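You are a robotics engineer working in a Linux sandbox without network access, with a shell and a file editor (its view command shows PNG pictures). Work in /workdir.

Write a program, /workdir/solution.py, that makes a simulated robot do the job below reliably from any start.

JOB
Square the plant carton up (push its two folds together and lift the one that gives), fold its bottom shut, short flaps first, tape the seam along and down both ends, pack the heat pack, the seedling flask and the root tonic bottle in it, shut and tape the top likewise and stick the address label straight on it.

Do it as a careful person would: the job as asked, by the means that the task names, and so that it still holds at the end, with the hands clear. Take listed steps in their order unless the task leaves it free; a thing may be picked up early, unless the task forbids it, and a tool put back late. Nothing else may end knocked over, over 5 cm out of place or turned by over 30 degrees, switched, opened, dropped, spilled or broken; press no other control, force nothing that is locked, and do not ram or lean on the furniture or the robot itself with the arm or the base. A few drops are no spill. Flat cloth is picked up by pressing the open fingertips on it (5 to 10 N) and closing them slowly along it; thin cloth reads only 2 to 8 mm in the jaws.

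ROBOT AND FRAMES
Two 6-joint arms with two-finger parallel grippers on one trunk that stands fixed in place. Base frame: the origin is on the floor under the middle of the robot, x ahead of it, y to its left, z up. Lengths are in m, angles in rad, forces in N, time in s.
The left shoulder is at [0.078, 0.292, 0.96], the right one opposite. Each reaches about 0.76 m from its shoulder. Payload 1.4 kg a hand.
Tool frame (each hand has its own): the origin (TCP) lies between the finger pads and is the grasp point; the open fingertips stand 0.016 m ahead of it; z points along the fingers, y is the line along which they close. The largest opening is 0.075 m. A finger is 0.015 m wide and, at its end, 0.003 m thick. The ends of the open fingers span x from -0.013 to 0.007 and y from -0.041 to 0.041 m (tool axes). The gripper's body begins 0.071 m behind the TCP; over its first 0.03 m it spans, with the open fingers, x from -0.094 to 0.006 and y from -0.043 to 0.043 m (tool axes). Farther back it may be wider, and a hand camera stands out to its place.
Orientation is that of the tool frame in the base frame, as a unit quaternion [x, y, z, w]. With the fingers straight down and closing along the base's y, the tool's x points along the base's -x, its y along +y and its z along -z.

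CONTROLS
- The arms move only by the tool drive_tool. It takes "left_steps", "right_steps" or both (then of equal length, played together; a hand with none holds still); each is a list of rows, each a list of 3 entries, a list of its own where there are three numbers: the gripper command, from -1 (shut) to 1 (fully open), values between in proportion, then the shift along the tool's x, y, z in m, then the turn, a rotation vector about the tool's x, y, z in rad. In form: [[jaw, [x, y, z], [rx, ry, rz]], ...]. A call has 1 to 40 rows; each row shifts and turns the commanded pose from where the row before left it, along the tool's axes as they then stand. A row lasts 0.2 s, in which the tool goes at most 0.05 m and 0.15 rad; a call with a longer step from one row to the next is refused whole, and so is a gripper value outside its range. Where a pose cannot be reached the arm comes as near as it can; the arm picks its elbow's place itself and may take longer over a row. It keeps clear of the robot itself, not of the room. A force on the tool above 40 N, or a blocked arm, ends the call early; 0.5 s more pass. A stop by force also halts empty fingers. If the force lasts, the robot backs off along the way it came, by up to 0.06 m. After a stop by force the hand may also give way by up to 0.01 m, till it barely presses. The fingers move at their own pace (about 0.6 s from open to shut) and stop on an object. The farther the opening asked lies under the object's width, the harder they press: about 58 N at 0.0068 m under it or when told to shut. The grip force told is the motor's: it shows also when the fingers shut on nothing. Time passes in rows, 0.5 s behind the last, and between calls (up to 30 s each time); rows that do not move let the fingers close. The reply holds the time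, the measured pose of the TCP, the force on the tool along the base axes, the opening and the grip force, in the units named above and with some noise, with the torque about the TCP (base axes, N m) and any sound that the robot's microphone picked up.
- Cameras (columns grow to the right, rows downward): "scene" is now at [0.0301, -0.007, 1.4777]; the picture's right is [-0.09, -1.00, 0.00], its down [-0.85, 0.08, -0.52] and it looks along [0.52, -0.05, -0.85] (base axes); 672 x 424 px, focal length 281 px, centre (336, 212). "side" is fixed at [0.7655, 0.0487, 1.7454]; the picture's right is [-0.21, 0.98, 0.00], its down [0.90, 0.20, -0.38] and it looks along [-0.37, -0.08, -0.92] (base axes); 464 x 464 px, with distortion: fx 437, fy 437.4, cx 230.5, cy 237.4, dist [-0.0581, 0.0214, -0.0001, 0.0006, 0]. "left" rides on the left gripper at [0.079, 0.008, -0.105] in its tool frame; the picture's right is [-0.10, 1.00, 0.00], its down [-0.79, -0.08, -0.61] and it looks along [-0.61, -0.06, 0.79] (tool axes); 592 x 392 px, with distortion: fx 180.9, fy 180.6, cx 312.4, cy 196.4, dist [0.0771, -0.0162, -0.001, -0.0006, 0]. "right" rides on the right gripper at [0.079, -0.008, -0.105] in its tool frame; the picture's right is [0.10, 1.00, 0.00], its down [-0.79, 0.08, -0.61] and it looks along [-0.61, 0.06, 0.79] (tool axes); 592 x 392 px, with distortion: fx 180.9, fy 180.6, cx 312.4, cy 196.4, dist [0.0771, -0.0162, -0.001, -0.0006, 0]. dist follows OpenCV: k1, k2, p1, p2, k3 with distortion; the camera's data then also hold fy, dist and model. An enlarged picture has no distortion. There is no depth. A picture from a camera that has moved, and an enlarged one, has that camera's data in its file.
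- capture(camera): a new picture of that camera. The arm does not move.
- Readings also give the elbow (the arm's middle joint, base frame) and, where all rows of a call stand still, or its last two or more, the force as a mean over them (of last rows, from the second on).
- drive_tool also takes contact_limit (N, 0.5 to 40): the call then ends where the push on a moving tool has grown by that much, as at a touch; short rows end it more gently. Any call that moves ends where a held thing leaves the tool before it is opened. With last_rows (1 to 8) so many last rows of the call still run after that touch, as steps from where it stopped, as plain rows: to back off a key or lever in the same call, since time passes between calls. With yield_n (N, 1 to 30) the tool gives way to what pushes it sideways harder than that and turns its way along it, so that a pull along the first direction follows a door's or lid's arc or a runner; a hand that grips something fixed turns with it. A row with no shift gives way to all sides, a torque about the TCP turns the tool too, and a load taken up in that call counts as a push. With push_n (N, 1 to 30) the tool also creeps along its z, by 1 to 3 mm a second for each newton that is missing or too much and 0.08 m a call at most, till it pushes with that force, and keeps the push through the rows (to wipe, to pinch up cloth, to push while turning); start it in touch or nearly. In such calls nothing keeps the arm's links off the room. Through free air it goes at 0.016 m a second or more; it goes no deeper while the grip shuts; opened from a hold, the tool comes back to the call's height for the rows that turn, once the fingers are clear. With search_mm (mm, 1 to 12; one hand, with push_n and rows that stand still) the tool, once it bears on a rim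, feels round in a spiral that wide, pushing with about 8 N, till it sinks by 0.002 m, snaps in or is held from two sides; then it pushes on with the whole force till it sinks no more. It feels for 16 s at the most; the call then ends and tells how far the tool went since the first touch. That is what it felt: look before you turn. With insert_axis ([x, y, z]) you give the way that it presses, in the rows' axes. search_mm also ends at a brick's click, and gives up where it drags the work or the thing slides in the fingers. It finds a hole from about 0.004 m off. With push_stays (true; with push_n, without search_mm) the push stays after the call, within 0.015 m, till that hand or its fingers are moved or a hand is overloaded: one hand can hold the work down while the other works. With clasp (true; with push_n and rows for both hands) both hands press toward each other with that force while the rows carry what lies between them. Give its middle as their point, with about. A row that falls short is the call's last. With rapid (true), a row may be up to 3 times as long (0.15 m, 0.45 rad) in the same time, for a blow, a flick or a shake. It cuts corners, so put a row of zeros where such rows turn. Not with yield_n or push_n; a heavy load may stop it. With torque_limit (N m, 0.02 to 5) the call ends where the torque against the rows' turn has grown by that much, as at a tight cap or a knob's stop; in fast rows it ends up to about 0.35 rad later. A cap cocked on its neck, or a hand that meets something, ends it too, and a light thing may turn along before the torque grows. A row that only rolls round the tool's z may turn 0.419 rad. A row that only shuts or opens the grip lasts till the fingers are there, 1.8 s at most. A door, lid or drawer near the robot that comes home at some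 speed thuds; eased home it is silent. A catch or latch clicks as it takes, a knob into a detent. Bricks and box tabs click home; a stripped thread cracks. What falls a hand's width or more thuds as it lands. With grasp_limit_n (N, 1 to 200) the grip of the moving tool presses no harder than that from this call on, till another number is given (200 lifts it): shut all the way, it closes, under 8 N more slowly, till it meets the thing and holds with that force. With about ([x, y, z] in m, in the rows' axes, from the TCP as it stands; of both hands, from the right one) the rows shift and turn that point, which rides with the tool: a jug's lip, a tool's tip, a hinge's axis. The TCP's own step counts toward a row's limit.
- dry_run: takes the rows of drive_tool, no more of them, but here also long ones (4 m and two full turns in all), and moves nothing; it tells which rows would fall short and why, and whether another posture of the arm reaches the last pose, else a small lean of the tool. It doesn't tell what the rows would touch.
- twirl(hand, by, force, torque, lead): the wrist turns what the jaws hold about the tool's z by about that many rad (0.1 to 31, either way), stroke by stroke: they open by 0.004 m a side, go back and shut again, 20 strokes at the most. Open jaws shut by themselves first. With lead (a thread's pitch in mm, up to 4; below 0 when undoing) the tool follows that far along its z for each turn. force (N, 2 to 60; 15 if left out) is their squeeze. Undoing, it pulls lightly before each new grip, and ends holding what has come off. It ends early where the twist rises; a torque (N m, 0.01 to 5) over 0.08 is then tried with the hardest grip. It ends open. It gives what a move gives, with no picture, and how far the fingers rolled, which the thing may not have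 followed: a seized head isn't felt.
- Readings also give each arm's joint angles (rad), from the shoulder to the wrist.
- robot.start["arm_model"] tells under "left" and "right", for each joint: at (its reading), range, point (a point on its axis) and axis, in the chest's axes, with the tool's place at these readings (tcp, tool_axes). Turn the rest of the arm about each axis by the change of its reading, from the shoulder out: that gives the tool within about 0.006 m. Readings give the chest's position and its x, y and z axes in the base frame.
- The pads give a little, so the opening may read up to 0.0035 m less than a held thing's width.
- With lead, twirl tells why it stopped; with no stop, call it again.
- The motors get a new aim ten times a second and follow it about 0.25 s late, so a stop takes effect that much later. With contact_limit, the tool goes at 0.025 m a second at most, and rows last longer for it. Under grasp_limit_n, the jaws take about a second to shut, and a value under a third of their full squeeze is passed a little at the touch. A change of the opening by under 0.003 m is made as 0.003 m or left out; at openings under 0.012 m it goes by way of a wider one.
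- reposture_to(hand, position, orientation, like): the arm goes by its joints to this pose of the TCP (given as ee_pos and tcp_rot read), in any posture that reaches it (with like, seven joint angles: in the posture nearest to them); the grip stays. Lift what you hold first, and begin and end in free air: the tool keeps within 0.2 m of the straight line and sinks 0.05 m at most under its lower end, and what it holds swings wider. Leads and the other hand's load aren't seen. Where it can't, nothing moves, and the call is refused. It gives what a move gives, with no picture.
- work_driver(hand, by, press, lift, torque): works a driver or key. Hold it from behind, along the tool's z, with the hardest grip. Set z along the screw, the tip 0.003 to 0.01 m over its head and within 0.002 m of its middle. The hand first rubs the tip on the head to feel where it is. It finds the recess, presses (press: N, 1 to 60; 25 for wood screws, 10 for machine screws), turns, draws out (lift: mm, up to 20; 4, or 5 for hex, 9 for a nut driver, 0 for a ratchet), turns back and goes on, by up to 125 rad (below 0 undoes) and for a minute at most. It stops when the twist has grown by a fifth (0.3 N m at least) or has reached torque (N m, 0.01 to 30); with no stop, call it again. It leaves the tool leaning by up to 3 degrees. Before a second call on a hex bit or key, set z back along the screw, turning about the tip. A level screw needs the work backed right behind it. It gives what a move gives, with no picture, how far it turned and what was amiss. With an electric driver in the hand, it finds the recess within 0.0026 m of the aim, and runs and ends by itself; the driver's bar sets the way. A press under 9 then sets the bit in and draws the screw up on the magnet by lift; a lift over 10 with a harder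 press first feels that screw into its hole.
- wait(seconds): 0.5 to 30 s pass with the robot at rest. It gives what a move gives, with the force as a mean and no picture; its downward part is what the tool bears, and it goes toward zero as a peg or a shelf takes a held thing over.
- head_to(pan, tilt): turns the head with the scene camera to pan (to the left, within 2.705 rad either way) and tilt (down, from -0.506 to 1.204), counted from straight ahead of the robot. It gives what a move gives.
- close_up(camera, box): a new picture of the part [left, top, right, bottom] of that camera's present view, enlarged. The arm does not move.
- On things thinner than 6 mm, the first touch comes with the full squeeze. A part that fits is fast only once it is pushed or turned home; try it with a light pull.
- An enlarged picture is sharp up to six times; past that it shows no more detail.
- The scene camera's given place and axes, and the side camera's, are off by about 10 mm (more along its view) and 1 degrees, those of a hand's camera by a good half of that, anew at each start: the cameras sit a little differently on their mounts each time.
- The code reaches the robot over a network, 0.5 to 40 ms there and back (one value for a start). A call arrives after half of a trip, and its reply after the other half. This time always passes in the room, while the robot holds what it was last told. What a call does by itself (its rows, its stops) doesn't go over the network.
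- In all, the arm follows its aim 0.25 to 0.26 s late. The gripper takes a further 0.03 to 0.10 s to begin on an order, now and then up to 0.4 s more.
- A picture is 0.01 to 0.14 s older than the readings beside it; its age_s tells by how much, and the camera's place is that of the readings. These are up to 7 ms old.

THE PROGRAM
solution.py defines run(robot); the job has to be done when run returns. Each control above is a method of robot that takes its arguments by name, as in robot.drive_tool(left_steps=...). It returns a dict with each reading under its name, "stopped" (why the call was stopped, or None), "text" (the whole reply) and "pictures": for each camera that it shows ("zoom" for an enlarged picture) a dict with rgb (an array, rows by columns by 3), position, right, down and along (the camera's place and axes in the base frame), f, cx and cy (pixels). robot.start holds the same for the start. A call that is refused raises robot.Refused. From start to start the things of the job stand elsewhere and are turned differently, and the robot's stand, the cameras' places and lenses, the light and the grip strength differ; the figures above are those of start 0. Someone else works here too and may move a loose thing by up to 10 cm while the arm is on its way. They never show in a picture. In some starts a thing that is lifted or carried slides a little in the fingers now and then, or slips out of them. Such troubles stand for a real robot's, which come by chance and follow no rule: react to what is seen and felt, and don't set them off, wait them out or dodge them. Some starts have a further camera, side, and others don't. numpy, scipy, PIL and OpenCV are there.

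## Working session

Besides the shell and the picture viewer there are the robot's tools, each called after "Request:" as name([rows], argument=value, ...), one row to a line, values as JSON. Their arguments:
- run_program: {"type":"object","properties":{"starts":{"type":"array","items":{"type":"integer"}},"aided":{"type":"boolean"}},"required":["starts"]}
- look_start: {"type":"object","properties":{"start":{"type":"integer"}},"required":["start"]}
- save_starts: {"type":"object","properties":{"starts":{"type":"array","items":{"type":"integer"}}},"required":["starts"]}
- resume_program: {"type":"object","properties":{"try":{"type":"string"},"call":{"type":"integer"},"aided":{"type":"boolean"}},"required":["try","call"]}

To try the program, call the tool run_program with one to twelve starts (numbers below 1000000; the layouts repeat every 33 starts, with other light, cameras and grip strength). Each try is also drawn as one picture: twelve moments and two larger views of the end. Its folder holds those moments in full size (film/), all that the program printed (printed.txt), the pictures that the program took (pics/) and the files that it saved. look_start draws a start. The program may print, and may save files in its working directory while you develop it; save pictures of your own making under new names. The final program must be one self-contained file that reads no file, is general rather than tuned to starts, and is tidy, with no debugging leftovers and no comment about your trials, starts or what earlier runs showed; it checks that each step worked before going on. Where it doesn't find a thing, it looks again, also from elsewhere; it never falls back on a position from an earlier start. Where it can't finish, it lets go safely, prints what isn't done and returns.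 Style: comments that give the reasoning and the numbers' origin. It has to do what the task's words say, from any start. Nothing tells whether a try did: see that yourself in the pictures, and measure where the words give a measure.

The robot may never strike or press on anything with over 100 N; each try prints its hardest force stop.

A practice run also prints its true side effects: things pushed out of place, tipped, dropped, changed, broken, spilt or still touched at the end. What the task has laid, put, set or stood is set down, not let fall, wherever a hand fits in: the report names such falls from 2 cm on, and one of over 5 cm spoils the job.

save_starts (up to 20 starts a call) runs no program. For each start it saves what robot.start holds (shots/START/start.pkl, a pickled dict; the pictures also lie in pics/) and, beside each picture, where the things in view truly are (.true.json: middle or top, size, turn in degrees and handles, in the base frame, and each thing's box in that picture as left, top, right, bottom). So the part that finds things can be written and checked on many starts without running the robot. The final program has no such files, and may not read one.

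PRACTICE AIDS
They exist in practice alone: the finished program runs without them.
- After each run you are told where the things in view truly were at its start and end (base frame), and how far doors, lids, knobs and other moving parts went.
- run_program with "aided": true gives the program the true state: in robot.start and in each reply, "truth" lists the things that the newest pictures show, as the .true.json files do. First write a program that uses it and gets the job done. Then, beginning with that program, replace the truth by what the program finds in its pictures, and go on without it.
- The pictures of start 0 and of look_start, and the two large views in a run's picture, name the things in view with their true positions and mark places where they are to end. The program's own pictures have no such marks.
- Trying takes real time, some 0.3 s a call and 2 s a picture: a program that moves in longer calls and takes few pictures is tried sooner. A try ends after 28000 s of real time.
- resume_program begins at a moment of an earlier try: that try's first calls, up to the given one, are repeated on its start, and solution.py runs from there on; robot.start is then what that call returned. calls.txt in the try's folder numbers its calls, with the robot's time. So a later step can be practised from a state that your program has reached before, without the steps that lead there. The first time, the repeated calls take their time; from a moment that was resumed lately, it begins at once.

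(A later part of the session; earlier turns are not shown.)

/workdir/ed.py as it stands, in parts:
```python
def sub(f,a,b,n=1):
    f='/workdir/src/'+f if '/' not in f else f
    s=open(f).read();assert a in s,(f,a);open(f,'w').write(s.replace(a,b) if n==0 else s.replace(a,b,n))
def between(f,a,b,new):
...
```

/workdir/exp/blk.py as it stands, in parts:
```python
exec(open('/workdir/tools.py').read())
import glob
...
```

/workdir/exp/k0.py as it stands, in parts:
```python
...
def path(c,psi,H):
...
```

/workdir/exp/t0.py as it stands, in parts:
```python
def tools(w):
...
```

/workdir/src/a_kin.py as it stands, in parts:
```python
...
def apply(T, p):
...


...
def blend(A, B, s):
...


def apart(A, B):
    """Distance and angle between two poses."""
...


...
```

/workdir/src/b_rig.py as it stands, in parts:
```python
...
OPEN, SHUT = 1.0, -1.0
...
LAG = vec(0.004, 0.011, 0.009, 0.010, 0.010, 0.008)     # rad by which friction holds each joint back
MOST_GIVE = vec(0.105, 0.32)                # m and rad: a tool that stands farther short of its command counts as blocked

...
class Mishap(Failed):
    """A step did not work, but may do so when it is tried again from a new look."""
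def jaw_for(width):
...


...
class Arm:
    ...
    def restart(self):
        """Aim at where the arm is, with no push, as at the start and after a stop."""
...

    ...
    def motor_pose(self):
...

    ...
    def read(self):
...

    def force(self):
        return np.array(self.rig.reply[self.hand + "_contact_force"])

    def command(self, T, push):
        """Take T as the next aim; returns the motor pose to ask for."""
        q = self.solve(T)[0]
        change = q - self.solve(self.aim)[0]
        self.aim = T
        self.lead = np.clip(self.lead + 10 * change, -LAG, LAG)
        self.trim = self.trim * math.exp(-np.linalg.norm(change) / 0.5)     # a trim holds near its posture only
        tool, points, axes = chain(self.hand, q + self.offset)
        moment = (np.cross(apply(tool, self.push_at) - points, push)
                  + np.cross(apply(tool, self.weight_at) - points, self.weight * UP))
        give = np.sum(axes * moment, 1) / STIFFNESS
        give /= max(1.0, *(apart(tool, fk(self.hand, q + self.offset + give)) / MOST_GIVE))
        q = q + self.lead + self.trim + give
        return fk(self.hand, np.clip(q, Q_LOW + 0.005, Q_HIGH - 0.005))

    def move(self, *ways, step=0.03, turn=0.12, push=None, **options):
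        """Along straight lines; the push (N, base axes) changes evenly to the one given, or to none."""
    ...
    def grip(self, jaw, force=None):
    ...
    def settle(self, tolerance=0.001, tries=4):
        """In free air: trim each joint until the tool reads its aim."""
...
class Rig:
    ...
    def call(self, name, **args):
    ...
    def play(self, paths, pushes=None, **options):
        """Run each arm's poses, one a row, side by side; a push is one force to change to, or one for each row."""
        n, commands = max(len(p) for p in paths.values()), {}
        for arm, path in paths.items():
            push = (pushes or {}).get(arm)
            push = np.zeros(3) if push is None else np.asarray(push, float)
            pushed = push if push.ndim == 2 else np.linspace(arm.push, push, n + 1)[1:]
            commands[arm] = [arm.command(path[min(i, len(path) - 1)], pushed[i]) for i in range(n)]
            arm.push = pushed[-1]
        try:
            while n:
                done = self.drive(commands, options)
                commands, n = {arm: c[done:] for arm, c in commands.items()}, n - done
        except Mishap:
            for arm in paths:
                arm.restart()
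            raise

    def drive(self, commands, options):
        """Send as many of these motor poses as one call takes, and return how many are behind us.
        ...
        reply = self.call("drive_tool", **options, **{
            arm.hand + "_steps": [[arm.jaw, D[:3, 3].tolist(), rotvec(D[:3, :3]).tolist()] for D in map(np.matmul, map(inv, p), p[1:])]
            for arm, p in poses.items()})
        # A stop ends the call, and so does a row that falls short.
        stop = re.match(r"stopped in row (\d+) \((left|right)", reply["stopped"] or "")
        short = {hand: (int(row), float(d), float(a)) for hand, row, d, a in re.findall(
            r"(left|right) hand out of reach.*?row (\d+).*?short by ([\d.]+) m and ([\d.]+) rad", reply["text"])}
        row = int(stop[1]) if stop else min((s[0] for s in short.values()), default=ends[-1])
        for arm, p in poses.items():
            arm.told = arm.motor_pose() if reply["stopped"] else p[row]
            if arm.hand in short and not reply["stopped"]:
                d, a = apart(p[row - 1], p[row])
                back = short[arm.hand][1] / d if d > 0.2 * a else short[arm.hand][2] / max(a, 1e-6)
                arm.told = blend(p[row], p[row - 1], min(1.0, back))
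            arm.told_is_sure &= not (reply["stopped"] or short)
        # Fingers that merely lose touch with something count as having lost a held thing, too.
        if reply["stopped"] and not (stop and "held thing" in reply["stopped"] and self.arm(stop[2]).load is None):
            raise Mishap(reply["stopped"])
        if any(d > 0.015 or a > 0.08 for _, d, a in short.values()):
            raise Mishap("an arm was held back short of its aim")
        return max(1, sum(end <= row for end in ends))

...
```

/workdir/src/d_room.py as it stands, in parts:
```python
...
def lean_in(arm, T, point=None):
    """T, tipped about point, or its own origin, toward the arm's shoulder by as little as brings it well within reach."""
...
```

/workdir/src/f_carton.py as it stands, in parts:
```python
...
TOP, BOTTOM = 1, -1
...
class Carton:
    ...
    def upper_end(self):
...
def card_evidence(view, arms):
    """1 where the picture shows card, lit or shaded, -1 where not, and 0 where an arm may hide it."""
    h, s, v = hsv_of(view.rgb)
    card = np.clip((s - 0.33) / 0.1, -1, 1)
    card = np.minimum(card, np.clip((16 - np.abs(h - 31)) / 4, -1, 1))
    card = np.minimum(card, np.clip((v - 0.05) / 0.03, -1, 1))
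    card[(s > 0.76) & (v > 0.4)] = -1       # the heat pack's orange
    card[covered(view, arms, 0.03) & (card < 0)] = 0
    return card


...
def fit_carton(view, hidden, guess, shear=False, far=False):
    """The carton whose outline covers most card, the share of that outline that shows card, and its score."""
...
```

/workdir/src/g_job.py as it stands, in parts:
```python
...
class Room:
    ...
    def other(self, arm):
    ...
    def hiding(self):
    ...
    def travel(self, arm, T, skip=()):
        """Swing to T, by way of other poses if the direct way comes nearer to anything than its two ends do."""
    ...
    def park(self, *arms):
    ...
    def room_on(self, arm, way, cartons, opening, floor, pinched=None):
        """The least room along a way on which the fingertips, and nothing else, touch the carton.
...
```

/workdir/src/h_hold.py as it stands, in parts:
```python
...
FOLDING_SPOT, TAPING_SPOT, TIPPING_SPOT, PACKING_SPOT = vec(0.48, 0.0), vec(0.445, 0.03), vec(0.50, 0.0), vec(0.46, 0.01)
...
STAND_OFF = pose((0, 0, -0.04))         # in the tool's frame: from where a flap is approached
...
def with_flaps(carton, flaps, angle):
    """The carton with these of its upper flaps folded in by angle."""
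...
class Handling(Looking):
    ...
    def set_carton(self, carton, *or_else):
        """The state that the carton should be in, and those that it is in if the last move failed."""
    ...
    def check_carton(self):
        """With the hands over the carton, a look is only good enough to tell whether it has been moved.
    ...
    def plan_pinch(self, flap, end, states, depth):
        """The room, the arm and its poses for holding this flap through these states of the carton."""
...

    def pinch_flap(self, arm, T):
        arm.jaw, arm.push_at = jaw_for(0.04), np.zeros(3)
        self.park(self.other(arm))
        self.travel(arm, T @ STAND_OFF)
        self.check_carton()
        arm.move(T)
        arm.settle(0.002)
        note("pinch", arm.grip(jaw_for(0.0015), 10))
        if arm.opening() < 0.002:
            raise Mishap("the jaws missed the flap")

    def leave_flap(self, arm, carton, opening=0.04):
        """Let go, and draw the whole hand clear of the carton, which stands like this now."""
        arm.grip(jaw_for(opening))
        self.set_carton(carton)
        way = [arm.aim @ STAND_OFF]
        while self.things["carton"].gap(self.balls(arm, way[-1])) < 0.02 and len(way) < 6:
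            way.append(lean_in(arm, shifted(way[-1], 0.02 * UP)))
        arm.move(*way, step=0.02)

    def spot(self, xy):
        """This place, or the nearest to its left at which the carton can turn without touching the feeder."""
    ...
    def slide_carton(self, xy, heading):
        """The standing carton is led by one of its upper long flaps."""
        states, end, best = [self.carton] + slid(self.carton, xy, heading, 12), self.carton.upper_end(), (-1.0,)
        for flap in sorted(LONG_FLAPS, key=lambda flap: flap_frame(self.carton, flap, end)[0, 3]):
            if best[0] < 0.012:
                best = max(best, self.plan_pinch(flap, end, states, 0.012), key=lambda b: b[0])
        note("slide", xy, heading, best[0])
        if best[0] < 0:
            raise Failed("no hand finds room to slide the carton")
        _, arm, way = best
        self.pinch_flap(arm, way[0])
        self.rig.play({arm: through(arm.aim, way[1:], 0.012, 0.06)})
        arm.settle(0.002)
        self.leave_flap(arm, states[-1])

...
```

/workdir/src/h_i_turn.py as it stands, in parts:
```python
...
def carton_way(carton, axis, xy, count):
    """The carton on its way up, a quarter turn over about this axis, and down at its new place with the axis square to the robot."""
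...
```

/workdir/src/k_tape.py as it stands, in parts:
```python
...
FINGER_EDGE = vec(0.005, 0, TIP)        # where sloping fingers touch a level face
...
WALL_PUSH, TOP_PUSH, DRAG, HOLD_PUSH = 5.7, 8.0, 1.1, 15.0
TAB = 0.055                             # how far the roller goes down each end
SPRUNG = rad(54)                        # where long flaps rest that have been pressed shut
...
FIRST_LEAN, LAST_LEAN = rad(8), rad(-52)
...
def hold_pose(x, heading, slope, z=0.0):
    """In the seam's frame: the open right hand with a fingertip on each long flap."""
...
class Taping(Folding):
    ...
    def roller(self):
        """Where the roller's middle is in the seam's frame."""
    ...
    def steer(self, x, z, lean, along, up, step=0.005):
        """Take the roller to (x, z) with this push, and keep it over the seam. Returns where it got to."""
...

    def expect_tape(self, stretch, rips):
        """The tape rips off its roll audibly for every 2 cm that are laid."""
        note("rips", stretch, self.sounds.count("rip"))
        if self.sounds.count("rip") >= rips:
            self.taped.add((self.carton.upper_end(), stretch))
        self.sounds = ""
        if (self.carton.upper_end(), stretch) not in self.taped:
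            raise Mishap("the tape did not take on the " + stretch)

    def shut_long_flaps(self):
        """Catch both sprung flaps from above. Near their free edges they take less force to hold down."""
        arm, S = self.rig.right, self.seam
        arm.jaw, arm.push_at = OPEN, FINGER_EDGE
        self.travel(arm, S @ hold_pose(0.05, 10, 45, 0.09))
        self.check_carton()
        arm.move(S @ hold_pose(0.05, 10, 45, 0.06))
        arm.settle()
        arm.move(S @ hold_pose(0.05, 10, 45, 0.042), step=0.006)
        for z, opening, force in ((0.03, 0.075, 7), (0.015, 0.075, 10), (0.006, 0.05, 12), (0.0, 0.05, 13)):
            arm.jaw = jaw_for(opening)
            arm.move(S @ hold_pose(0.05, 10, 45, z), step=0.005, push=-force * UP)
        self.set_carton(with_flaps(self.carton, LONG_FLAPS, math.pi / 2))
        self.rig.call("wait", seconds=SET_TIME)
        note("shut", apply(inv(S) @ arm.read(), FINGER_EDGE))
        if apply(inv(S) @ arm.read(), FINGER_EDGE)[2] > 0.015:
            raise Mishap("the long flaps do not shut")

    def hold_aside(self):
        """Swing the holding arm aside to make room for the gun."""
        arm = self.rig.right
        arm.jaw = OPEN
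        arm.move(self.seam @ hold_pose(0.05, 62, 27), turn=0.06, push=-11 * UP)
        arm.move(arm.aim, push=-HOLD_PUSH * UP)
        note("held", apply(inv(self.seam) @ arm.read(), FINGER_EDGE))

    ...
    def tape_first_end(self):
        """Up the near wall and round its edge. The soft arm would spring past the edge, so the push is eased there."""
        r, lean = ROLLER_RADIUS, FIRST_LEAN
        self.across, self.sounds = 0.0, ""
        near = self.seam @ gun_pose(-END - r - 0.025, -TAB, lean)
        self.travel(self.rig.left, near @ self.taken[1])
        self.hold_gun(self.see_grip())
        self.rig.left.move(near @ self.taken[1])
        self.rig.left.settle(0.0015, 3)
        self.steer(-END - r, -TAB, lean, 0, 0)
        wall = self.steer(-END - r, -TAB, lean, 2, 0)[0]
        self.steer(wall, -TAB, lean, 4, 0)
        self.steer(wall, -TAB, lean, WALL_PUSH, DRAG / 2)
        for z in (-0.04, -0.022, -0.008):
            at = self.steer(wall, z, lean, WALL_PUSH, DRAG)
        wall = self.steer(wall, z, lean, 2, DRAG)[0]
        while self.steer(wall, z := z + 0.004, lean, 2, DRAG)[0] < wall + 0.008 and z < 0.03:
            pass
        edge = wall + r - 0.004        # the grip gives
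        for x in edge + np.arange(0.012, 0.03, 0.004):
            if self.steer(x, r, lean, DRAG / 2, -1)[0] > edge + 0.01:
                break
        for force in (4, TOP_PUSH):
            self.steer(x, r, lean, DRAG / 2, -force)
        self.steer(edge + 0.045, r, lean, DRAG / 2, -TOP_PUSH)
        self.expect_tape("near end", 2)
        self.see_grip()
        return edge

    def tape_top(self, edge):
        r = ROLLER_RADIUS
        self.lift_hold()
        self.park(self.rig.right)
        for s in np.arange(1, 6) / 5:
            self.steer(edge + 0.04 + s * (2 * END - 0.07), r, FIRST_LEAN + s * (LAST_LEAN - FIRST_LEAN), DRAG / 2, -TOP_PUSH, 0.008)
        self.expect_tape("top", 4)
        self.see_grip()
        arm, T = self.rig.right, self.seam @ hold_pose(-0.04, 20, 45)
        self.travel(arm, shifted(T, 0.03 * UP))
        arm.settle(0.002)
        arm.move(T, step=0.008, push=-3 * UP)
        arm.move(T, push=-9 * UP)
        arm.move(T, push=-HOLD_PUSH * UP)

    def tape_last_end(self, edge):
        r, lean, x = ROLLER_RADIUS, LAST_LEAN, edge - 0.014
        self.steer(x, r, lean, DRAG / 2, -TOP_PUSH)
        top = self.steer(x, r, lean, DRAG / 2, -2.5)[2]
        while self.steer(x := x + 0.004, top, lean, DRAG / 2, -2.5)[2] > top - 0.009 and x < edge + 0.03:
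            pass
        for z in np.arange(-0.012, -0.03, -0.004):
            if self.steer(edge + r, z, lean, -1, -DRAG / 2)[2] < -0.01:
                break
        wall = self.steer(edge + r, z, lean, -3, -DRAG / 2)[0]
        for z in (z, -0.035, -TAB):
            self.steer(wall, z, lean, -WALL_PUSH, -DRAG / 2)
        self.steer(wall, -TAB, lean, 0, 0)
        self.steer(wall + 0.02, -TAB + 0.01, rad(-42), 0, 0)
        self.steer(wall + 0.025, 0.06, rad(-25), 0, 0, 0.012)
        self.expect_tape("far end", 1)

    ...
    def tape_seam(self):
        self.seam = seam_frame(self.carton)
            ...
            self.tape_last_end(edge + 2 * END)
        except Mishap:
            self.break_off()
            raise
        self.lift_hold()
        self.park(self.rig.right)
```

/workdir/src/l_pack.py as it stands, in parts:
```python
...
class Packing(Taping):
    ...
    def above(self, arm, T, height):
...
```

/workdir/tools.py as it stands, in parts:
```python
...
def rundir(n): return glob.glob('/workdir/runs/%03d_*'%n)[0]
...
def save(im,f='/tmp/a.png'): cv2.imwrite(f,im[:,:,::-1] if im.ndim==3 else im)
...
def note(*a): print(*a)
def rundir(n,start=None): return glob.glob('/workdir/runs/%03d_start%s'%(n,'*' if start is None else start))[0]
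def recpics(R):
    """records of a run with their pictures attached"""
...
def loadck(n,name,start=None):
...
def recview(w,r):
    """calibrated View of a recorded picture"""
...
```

View /tmp/a.png

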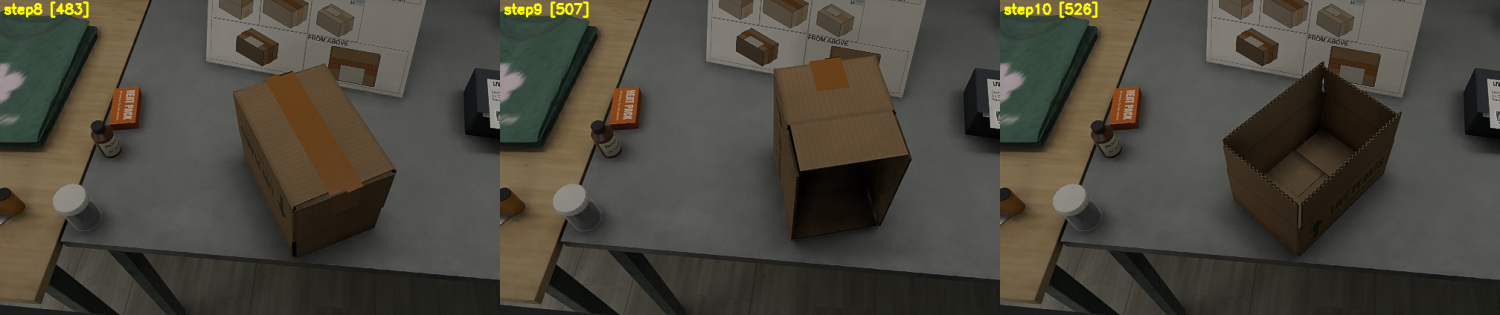

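```bash
cd /workdir && cp -r src src_old13 && cat > /tmp/p.py <<'E'
import sys;sys.path.insert(0,'/workdir')
from ed import *
B='src/b_rig.py'
sub(B,'MOST_GIVE = vec(0.105, 0.32) ','MOST_GIVE = vec(0.098, 0.31) ')
sub(B,'''        give /= max(1.0, *(apart(tool, fk(self.hand, q + self.offset + give)) / MOST_GIVE))
        q = q + self.lead + self.trim + give
''','''        give += self.lead + self.trim
        q = q + give / max(1.0, *(apart(tool, fk(self.hand, q + self.offset + give)) / MOST_GIVE))
''')
sub(B,'''        except Mishap:
            for arm in paths:
                arm.restart()
            raise
''','''        except Mishap:
            for arm in self.arms if self.reply["stopped"] else paths:
                arm.restart()
            raise
''')
sub(B,'''        for arm, p in poses.items():
            arm.told = arm.motor_pose() if reply["stopped"] else p[row]
            if arm.hand in short and not reply["stopped"]:
                d, a = apart(p[row - 1], p[row])
                back = short[arm.hand][1] / d if d > 0.2 * a else short[arm.hand][2] / max(a, 1e-6)
                arm.told = blend(p[row], p[row - 1], min(1.0, back))
            arm.told_is_sure &= not (reply["stopped"] or short)
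''','''        for arm, p in poses.items():
            arm.told = p[row]
            if arm.hand in short:
                d, a = apart(p[row - 1], p[row])
                back = short[arm.hand][1] / d if d > 0.2 * a else short[arm.hand][2] / max(a, 1e-6)
                arm.told = blend(p[row], p[row - 1], min(1.0, back))
            arm.told_is_sure &= not short
        for arm in self.arms if reply["stopped"] else ():       # a stop resets both commands to the measured poses
            arm.told, arm.told_is_sure = arm.motor_pose(), False
''')
K='src/k_tape.py'
between(K,'    def shut_long_flaps','    def hold_aside','''    def shut_long_flaps(self):
        """Catch both sprung flaps from above. Near their free edges they take less force to hold down."""
        arm, S = self.rig.right, self.seam

        def at(z):      # steep fingers keep the camera, which hangs under the hand, off the flaps
            return lean_in(arm, S @ hold_pose(0.05, 10, 58, z), apply(S, (0.05, 0, z)))

        arm.jaw, arm.push_at = OPEN, FINGER_EDGE
        self.travel(arm, at(0.09))
        self.check_carton()
        arm.move(at(0.065))
        arm.settle()
        arm.move(at(0.042), step=0.006)
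        for z, opening, force in ((0.03, 0.075, 7), (0.015, 0.075, 10), (0.006, 0.05, 12), (0.002, 0.045, 12.5)):
            arm.jaw = jaw_for(opening)
            arm.move(at(z), step=0.005, push=-force * UP)
        self.set_carton(with_flaps(self.carton, LONG_FLAPS, math.pi / 2))
        self.rig.call("wait", seconds=SET_TIME)
        note("shut", apply(inv(S) @ arm.read(), FINGER_EDGE))
        if not -0.009 < apply(inv(S) @ arm.read(), FINGER_EDGE)[2] < 0.015:
            raise Mishap("the long flaps do not shut")

''')
between(K,'''        wall = self.steer(wall, z, lean, 2, DRAG)[0]
''','''        self.expect_tape("near end", 2)''','''        z = -0.004
        wall = self.steer(wall, z, lean, 2, DRAG)[0]
        while self.steer(wall, z := z + 0.004, lean, 2, DRAG)[0] < wall + 0.008:
            self.expect_roller(z < 0.035)
        x = edge = wall + r - 0.004        # the grip gives
        while self.steer(x := max(x + 0.004, edge + 0.014), z, lean, DRAG / 2, DRAG)[0] < edge + 0.01:
            self.expect_roller(x < edge + 0.035)
        for force in (1.5, 4, TOP_PUSH):
            self.expect_roller(self.steer(x, r, lean, DRAG / 2, -force)[2] > 0)
        self.steer(edge + 0.045, r, lean, DRAG / 2, -TOP_PUSH)
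''')
sub(K,'''        for z in (-0.04, -0.022, -0.008):
            at = self.steer(wall, z, lean, WALL_PUSH, DRAG)
''','''        for z in (-0.036, -0.022, -0.008):
            self.expect_roller(self.steer(wall, z, lean, WALL_PUSH, DRAG)[0] < wall + 0.015)
''')
sub(K,'''    def expect_tape(self''','''    def expect_roller(self, is_on_track):
        if not is_on_track or abs(self.roller()[1]) > 0.018:
            raise Mishap("the roller has left the seam")

    def expect_tape(self''')
sub(K,'''            self.steer(edge + 0.04 + s * (2 * END - 0.07), r, FIRST_LEAN + s * (LAST_LEAN - FIRST_LEAN), DRAG / 2, -TOP_PUSH, 0.008)
''','''            lean = FIRST_LEAN + s * (LAST_LEAN - FIRST_LEAN)
            self.expect_roller(self.steer(edge + 0.04 + s * (2 * END - 0.07), r, lean, DRAG / 2, -TOP_PUSH, 0.008)[2] > -0.004)
''')
between(K,'''        while self.steer(x := x + 0.004, top''','''        self.steer(wall, -TAB, lean, 0, 0)''','''        while self.steer(x := x + 0.004, top, lean, DRAG / 2, -2.5)[2] > top - 0.009:
            self.expect_roller(x < edge + 0.04)
        z, x = -0.012, max(x - 0.004, edge + r)
        while (at := self.steer(x, z, lean, -1, -DRAG / 2))[2] > -0.01:
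            self.expect_roller((z := z - 0.004) > -0.032)
        sag = max(0.0, z - at[2] - 0.004)
        wall = self.steer(x, z + sag, lean, -3, -DRAG / 2)[0]
        for z in (z, -0.035, -TAB):
            self.expect_roller(self.steer(wall, z + sag, lean, -WALL_PUSH, -DRAG / 2)[0] > wall - 0.015)
''')
sub(K,'TAB = 0.055  ','TAB = 0.052  ')
E
python3 /tmp/p.py; cat ed.py; cat src/g_look.py src/h_i_turn.py
```

```text
def sub(f,a,b,n=1):
    f='/workdir/src/'+f if '/' not in f else f
    s=open(f).read();assert a in s,(f,a);open(f,'w').write(s.replace(a,b) if n==0 else s.replace(a,b,n))
def between(f,a,b,new):
    f='/workdir/src/'+f if '/' not in f else f
    s=open(f).read();i=s.index(a);j=s.index(b,i) if b else len(s);open(f,'w').write(s[:i]+new+s[j:])


# ------------------------------------------------------- keeping track of things

SEEN = 0.6              # the share of a thing's outline that must show
STRAY = 0.12            # a loose thing may have been moved by 0.1 m


class Looking(Room):
    """Where the loose things are. They are looked for again before each step, and from the hand before each grip."""

    def put(self, name, T):
        self.places[name], self.things[name] = T, shape_of(name, T)
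        if name == "label":
            self.things["feeder"] = Thing(T @ FEEDER.T, FEEDER.half)

    def lifted(self, name):
        del self.places[name], self.things[name]

    def pick_up(self, arm, name, grip, width, force):
        """Shut the jaws, which stand round the thing with this grip, and see that they meet its width."""
        opening = arm.grip(SHUT, force)
        note("pick", name, opening, width)
        if not -0.006 < opening - width < 0.005:
            raise Mishap("the jaws missed the %s" % name)
        arm.load, self.taken = name, (self.places[name], grip)
        self.lifted(name)

    def lost(self, arm):
        """What the hand held has slipped out of it."""
        name, (place, grip), arm.load, arm.weight = arm.load, self.taken, None, 0.0
        self.held[arm.hand] = np.zeros((0, 4))
        T = arm.aim @ inv(grip)
        self.put(name, flat_pose(*T[:2, 3], yaw_of(T), FRAME_Z[name]))

    def set_table(self, edge, bench):
        """The leaflet's foot stands 0.42 m behind the table's edge, and it leans back by 36 degrees.

        The bench's own work lies from 0.165 m behind that edge and 0.08 m to the left of the table on.
        """
        self.table_edge, self.bench_edge = edge, bench
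        self.things["shirts"] = Thing(pose((edge + 0.365, bench + 0.33, TABLE + 0.02)), (0.2, 0.25, 0.02))
        self.things["leaflet"] = Thing(pose((edge + 0.415, bench - 0.46, TABLE), rot(EY, rad(36))) @ pose((0.002, 0, 0.165)),
                                       (0.002, 0.26, 0.165))

    def see_thing(self, name, camera="scene"):
        """Look for it near where it was. Returns how far it has moved, or None if it is not to be seen."""
        old = self.places[name]
        if camera == "scene":
            view = self.eyes.close(np.vstack([corners(pose(old[:3, 3]), (STRAY, STRAY)), self.things[name].rim()[:, :3]]))
        else:
            view = self.eyes.look(camera)
        T, share = find_thing(view, name, np.repeat(old[:2, 3], 2) + STRAY * vec(-1, 1, -1, 1))
        note("see", name, camera, T[:2, 3], math.degrees(yaw_of(T)), "share %.2f moved %.4f" % (share, apart(old, T)[0]))
        if share < SEEN:
            return None
        if name == "heat pack" and T[:3, 0] @ old[:3, 0] < 0:
            T = T @ pose(R=rot(UP, math.pi))
        self.put(name, T)
        return apart(old, T)[0]

    def search(self, name):
        """Look for it all over the table: from the head, and failing that from each hand."""
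        x0, x1, finds = self.table_edge - 0.15 * (name == "gun"), self.table_edge + 0.44, []
        for y in (-0.25, 0.1, 0.45):
            view = self.eyes.close(corners(flat_pose((x0 + x1) / 2, y, 0), ((x1 - x0) / 2 + 0.03, 0.26), 0.0, 0.08), margin=0)
            finds.append(find_thing(view, name, (x0, x1, y - 0.21, y + 0.21)))
        for arm, y in ((self.rig.left, 0.35), (self.rig.left, 0.1), (self.rig.right, -0.2)):
            if max(share for _, share in finds) > SEEN + 0.1:
                break
            self.travel(arm, pose((0.48, y, 1.08), pointing(0, rad(55), math.pi)))
            finds.append(find_thing(self.eyes.look(arm.hand), name, (x0, x1, y - 0.25, y + 0.25)))
            self.park(arm)
        T, share = max(finds, key=lambda find: find[1])
        if share < SEEN:
            raise Failed("the %s is not to be seen" % name)
        self.put(name, T)
        self.see_thing(name)

    def survey(self):
        """A thing that does not show now is hidden, and is taken to be where it was last seen.

        The head sees the bench too much from the side; what lies there is left to the hand's camera.
        """
        for name, T in list(self.places.items()):
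            if T[1, 3] < self.bench_edge:
                self.see_thing(name)

    def see_from_afar(self, name, arm):
        """For a thing that does not show from near, as in the hand's own shadow."""
        if name != "gun" and self.see_thing(name) is not None:
            return
        self.travel(arm, lean_in(arm, shifted(arm.aim, 0.1 * UP)))
        if self.see_thing(name, arm.hand) is None:
            self.park(arm)
            if self.see_thing(name) is None:
                self.search(name)

    def reach_for(self, name, arm, plan):
        """Bring the hand near the thing and look from there. plan() gives the pose to look from and the pose to grip in.

        Returns the latter, corrected by what was seen.
        """
        for _ in range(5):
            near, T = plan()
            before = self.places[name]
            self.travel(arm, near)
            arm.settle(0.003, 2)
            if self.see_thing(name, arm.hand) is None:
                self.see_from_afar(name, arm)
            if self.things[name].is_round:
                self.put(name, pose(self.places[name][:3, 3], before[:3, :3]))
            d, a = apart(before, self.places[name])
            if d < 0.012 and a < rad(8):
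                if apart(arm.aim, near)[0] > 0.01:
                    self.travel(arm, near)
                return self.places[name] @ inv(before) @ T
            if d > 0.03:
                raise Mishap("the %s has been moved" % name)
        raise Failed("the %s is not to be seen from the hand" % name)


# ------------------------------------------------------- turning the carton over

CLASP = 7               # N from each side: ten times what the carton's weight needs
CLASP_OPENINGS = (0.05, 0.035)          # on the end walls and on the long walls
LEVEL = 0.19            # sine of the fingers' slope: steeper than 15 degrees, their tips slide on an upright wall


def carton_way(carton, axis, xy, count):
    """The carton on its way up, a quarter turn over about this axis, and down at its new place with the axis square to the robot."""
    F, lift, way = level_frame(carton, axis), 0.02, []
    for s in np.linspace(0, 1, count):
        R = rot(UP, min(1, 2 * s) * (math.pi / 2 - heading_of(carton, axis))) @ rot(F[:3, 1], s ** 1.5 * math.pi / 2)
        way.append(Carton(R @ carton.T[:3, :3], F[:2, 3] + s * (np.asarray(xy) - F[:2, 3]), carton.angle, carton.flaps))
    top = max(c.T[2, 3] for c in way) + lift
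    heights = np.interp(np.linspace(0, 1, count), (0, 0.4, 0.75, 1), (way[0].T[2, 3] + lift, top, top, way[-1].T[2, 3] + lift))
    return [carton] + [c.moved(shifted(c.T, max(z - c.T[2, 3], lift) * UP)) for c, z in zip(way, heights)] + [way[-1]]


def clasp_way(hand, cartons, axis, pitch, x, z, inward, camera_in):
    """The hand's poses with both fingertips on the wall that faces along the axis, for each of these cartons.

    The hand swivels about the line between its fingertips, to point at least that far inward and to stay near level.
    """
    s, first, way = SIDE[hand], inv(cartons[0].T) @ level_frame(cartons[0], axis), []
    for c in cartons:
        T = c.T @ first
        slope = abs((T[:3, :3] @ rot(EY, pitch))[2, 0])
        a = max(inward, math.acos(LEVEL / max(slope, LEVEL)))
        way.append(T @ tip_pose(vec(x, s * (END, SIDE_WALL)[axis], z),
                                rot(EY, pitch) @ rot(UP, -s * a) @ frame(EX, -s * camera_in * UP), TIP_CORNER[camera_in]))
    return way


def clasp_holds(axis):
    """For each spot on the two walls, the holds there. Both hands must press at the same spot, or the carton spins.

    The two fingertips stand along the wall's length where they can: that keeps the soft tube from shearing.
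    """
    if axis == 1:
        return [[(rad(pitch), -0.075, 0.028, rad(inward), camera_in) for camera_in in (-1, 1) for inward in (55, 50) for pitch in (20, 15, 10, 25)]]
    return [[(rad(pitch), x, z, rad(inward), camera_in) for camera_in in (-1, 1) for inward in (60, 70, 80, 50)
             for pitch in (0, 15, -15, -30, -45) if abs(x) + 0.026 * math.sin(rad(abs(pitch))) < 0.048]
            for x, z in ((-0.03, 0.04), (-0.02, 0.025), (-0.038, 0.05))]


class Turning(Handling):
    """The carton is carried and turned between both hands, as it is too wide for one and too light to grip hard."""

    def plan_turn(self, axis, xy, carton):
        states, best = carton_way(carton, axis, xy, 5), (-1.0, None)
        for holds in clasp_holds(axis):
            i, k, room = self.best_ways({arm: [clasp_way(arm.hand, states, axis, *hold) for hold in holds] for arm in self.rig.arms},
                                        states, dict.fromkeys(self.rig.arms, CLASP_OPENINGS[axis]), 0.015)
            note("carry", i, k, room)
            if room > best[0]:
                best = (room, (holds[i], holds[k]))
            if room > 0.012:
                break
        return best

    def turn_carton(self, axis, xy):
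        xy = self.spot(xy)
        _, holds = self.with_room(partial(self.plan_turn, axis, xy))
        arms, way = self.rig.arms, carton_way(self.carton, axis, xy, 25)
        paths = {arm: clasp_way(arm.hand, way, axis, *hold) for arm, hold in zip(arms, holds)}
        outward = {arm: [SIDE[arm.hand] * level_frame(c, axis)[:3, 1] for c in way] for arm in arms}

        def go(steps, force, away=0.0):
            return self.rig.play({arm: [shifted(paths[arm][i], away * outward[arm][i]) for i in steps] for arm in arms},
                                 {arm: [-force * outward[arm][i] for i in steps] for arm in arms})

        for arm, hold in zip(arms, holds):
            arm.jaw, arm.push_at = jaw_for(CLASP_OPENINGS[axis]), TIP_CORNER[hold[-1]]
            self.travel(arm, shifted(paths[arm][0], 0.015 * outward[arm][0] + 0.02 * UP))
        self.check_carton()
        self.set_carton(self.carton, way[-1])
        go([0, 0], 0, 0.008)
        for arm in arms:
            arm.settle(0.002)
        go([0, 0], 0)
        go([0, 0], CLASP)
        if DEBUG: DEBUG("clasped")
        go(range(14), CLASP)
        if DEBUG: DEBUG("mid")
        go(range(14, len(way) - 1), CLASP)
        if DEBUG: DEBUG("turned")
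        self.rig.move_both(*(shifted(paths[arm][-1], -0.002 * UP) for arm in arms), step=0.005, pushes=[arm.push for arm in arms])
        squeeze = sum((arm.aim - arm.read())[:3, 3] @ outward[arm][-1] for arm in arms)
        note("squeeze", squeeze)
        if squeeze > 0.03:
            raise Mishap("the carton has slipped from between the hands")
        go([-1, -1], 0)
        go([-1, -1], 0, 0.02)
        self.set_carton(way[-1])
```

```bash
cd /workdir && cat > /tmp/p.py <<'E'
import sys;sys.path.insert(0,'/workdir')
from ed import *
B='src/b_rig.py'
sub(B,'''                done = self.drive(commands, options)
''','''                held = {arm: [arm.told] * n for arm in self.arms}
                done = self.drive(commands, options)
                if self.reply["stopped"]:       # a harmless stop, after which both arms need their commands again
                    commands, done = {**held, **commands}, min(done, n - 1)
''')
sub(B,'''    def force(self):
        return np.array(self.rig.reply[self.hand + "_contact_force"])
''','''    def force(self):
        return np.array(self.rig.reply[self.hand + "_contact_force"])

    def is_squeezing(self):
        """Jaws that are told to stop just short of shut press only if something is between them."""
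        return self.rig.reply[self.hand + "_gripper_force"] > 3
''')
H='src/h_hold.py'
between(H,'    def pinch_flap','    def leave_flap','''    def pinch_flap(self, arm, T, flap, end):
        """The flap may be bent a little, so the jaws come as wide open as there is room for."""
        opening = next((width for width in (0.07, 0.055) if
                        self.room_on(arm, [T @ STAND_OFF, T], [self.carton] * 2, width, 0.01, (flap, end)) > 0.01), 0.04)
        arm.jaw, arm.push_at = jaw_for(opening), np.zeros(3)
        self.park(self.other(arm))
        self.travel(arm, T @ STAND_OFF)
        self.check_carton()
        arm.move(T)
        arm.settle(0.002)
        note("pinch", opening, arm.grip(jaw_for(0.0015), 10), self.rig.reply[arm.hand + "_gripper_force"])
        if not arm.is_squeezing():
            raise Mishap("the jaws missed the flap")

''')
sub(H,'''                best = max(best, self.plan_pinch(flap, end, states, 0.012), key=lambda b: b[0])''','''                best = max(best, (*self.plan_pinch(flap, end, states, 0.012), flap), key=lambda b: b[0])''')
sub(H,'''        _, arm, way = best
        self.pinch_flap(arm, way[0])''','''        _, arm, way, flap = best
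        self.pinch_flap(arm, way[0], flap, end)''')
J='src/j_fold.py'
sub(J,'''        self.pinch_flap(arm, way[0])
        self.set_carton(carton, upright)''','''        self.pinch_flap(arm, way[0], flap, TOP)
        self.set_carton(carton, upright)''')
sub(J,'''        if arm.opening() < 0.002:
''','''        if not arm.is_squeezing():
''')
sub(J,'''        self.pinch_flap(arm, way[0])
        arm.move(*way[1:9]''','''        self.pinch_flap(arm, way[0], flap, self.carton.upper_end())
        arm.move(*way[1:9]''')
F='src/f_carton.py'
sub(F,'''0 where an arm may hide it."""''','''0 where an arm may hide it or it is too dark to tell."""''')
sub(F,'''    card = np.minimum(card, np.clip((v - 0.05) / 0.03, -1, 1))
''','''    card[v < 0.07] = 0
''')
E
python3 /tmp/p.py; cat > /tmp/t.py <<'E'
exec(open('/workdir/tools.py').read())
import re
ims=[]
for s,ck in((71,'9'),(76,'8'),(77,'9')):
    w=loadck(101,ck,s);R=rundir(101,s);rs=recpics(R)
    n=[int(m[1]) for l in open(R+'/log.txt') if (m:=re.match(r'\[(\d+)\] carton',l))][-2]
    r=[r for r in rs if r['n']==n][0];v=recview(w,r)
    g=w.carton if ck=='9' else carton_way(w.carton,1,w.spot(TIPPING_SPOT),25)[-1]
    c,fill,sc=fit_carton(v,w.hiding(),g);print(s,n,c.T[:3,3],fill,sc)
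    e=card_evidence(v,w.hiding());im=np.hstack([v.rgb,np.repeat(((e+1)*127).astype(np.uint8)[...,None],3,2)]);im=cv2.resize(im,None,fx=.55,fy=.55);ims.append(im)
save(np.vstack(ims))
E
python3 /tmp/t.py
```

```text
71 518 [ 0.5613 -0.0275  0.8554] 0.9225225700860566 28112.3125
76 594 [0.5038 0.0006 0.8563] 0.9598712711969303 34363.30078125
77 534 [ 0.6294 -0.0663  0.8535] 0.936658749010293 17780.5859375
```

View /tmp/a.png

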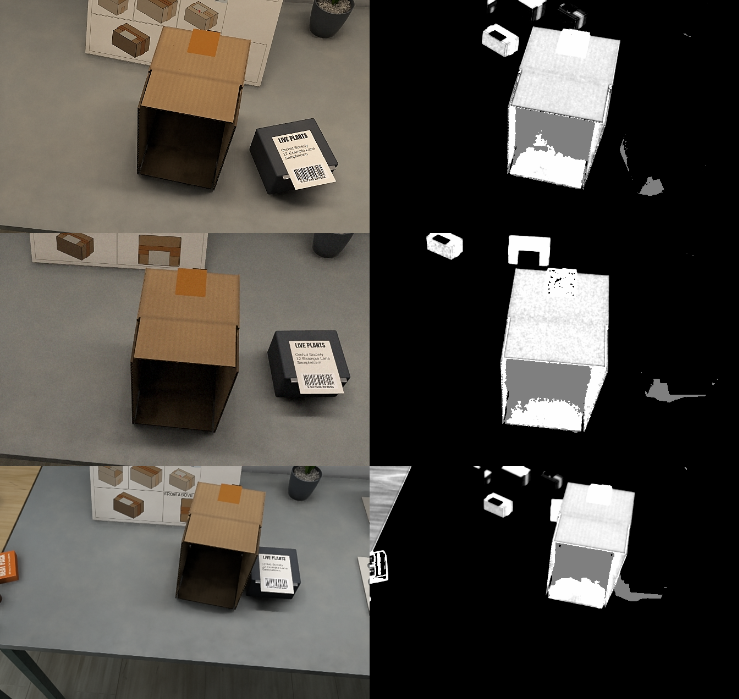

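```bash
cd /workdir && cat > tg <<'E'
#!/usr/bin/env python3
"""./tg RUN START a b name : per-call trace of a thing"""
import pickle,sys,numpy as np
d='/workdir/runs/%03d_start%s'%(int(sys.argv[1]),sys.argv[2]);a,b=int(sys.argv[3]),int(sys.argv[4])
f=lambda v:' '.join('%.3f'%x for x in v)
for r in pickle.load(open(d+'/rec.pkl','rb')):
    if a<=r['n']<=b and r['name'] not in('close_up','capture'):
        x=r['r'];t=[t for t in x.get('truth',[]) if t['name'].endswith(sys.argv[5])]
        s='%d %s'%(r['n'],'' if r['name']=='drive_tool' else r['name'])
        for h in [h for h in('left','right') if h+'_steps' in r['args']]: s+=' %s%d %s o%.1f g%.0f'%(h[0],len(r['args'][h+'_steps']),f(x[h+'_ee_pos']),1000*x[h+'_opening'],x[h+'_gripper_force'])
        for c in t[:1]: s+=' | %s y%.0f t%.0f'%(f(c['centre']),c['yaw'],c.get('tilt',0))
        if x.get('stopped'): s+=' STOP '+x['stopped'][11:60]
        if x.get('heard'): s+=' '+x['heard'][:30]
        print(s)
E
chmod +x tg; ./tg 101 68 79 86 gun; echo; ./tg 101 74 77 86 gun; ./lg 101 74 'gun|MISHAP' 30 130 | grep -v "^   I" | tail -22; ./mont 3 500 runs/101_start74/s_*
```

```text
79  l1 0.394 0.423 0.771 o75.0 g0 | 0.446 0.437 0.769 y2 t0
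80  l1 0.395 0.423 0.770 o75.0 g0 | 0.447 0.437 0.769 y2 t0
81  l1 0.403 0.422 0.767 o21.7 g54 | 0.460 0.437 0.769 y2 t0
82  l2 0.398 0.420 0.796 o22.3 g0 | 0.454 0.435 0.786 y2 t6
83  l3 0.410 0.422 0.895 o0.0 g41 | 0.430 0.407 0.769 y4 t0 STOP row 3 (left hand): the held thing left the tool; 
85  l1 0.410 0.422 0.895 o0.0 g42 | 0.430 0.407 0.769 y4 t0
86  l1 0.410 0.422 0.895 o12.1 g0 | 0.430 0.407 0.769 y4 t0

77  l1 0.435 0.469 0.766 o75.0 g0 | 0.493 0.481 0.769 y-1 t0
78  l1 0.441 0.470 0.764 o21.8 g56 | 0.502 0.482 0.769 y-1 t0
79  l2 0.432 0.464 0.787 o21.8 g56 | 0.492 0.477 0.785 y-1 t3
80  l3 0.434 0.466 0.878 o21.8 g56 | 0.495 0.477 0.877 y-1 t2
81  l11 0.397 0.566 0.888 o0.0 g39 | 0.464 0.472 0.767 y30 t176 STOP row 4 (left hand): the held thing left the tool;  thud
83  l1 0.397 0.566 0.888 o0.0 g40 | 0.463 0.473 0.767 y30 t174
84  l1 0.397 0.565 0.888 o12.0 g0 | 0.463 0.473 0.767 y30 t176
85  l3 0.395 0.565 0.921 o12.0 g0 | 0.462 0.474 0.767 y30 t175
86  l10 0.267 0.550 1.012 o12.0 g0 | 0.462 0.473 0.767 y30 t176
[63] see gun scene [0.3891 0.4634] 0.37990893258468295 share 0.81 moved 0.0009
===== 0 lay the tape gun ready cpu 13
[69] see gun left [0.3835 0.4664] -0.39588826415156564 share 0.87 moved 0.0064
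[78] pick gun 0.0218 0.022
[81] MISHAP stopped in row 4 (left hand): the held thing left the tool; the commanded pose is now the measured one
[94] see gun left [0.3516 0.4551] 27.131789141248593 share 0.13 moved 0.1125
[96] see gun left [0.3903 0.4474] -45.0 share 0.00 moved 0.1282
[98] see gun scene [0.3584 0.4474] 5.66248724747187 share 0.18 moved 0.1207
[111] see gun scene [0.3453 0.451 ] 30.02538863499596 share 0.56 moved 0.0158
[111] MISHAP the gun has been moved
[118] see gun scene [0.3486 0.4516] 31.10168881043303 share 0.58 moved 0.0131
[120] see gun left [0.3585 0.4639] 29.18527492845096 share 0.49 moved 0.0192
[122] see gun left [0.3392 0.457 ] 27.793248633989194 share 0.47 moved 0.0240
[124] see gun scene [0.3475 0.457 ] 30.142055529332374 share 0.60 moved 0.0173
[137] see gun scene [0.3425 0.4552] 8.598915913714807 share 0.23 moved 0.0038
[139] see gun left [0.3493 0.4763] 25.947501176241634 share 0.49 moved 0.0190
[141] see gun left [0.324  0.4653] 24.623496559839605 share 0.52 moved 0.0227
[143] see gun scene [0.3411 0.4598] 7.21633696759434 share 0.21 moved 0.0048
<run_path>.Failed: the gun is not to be seen
```

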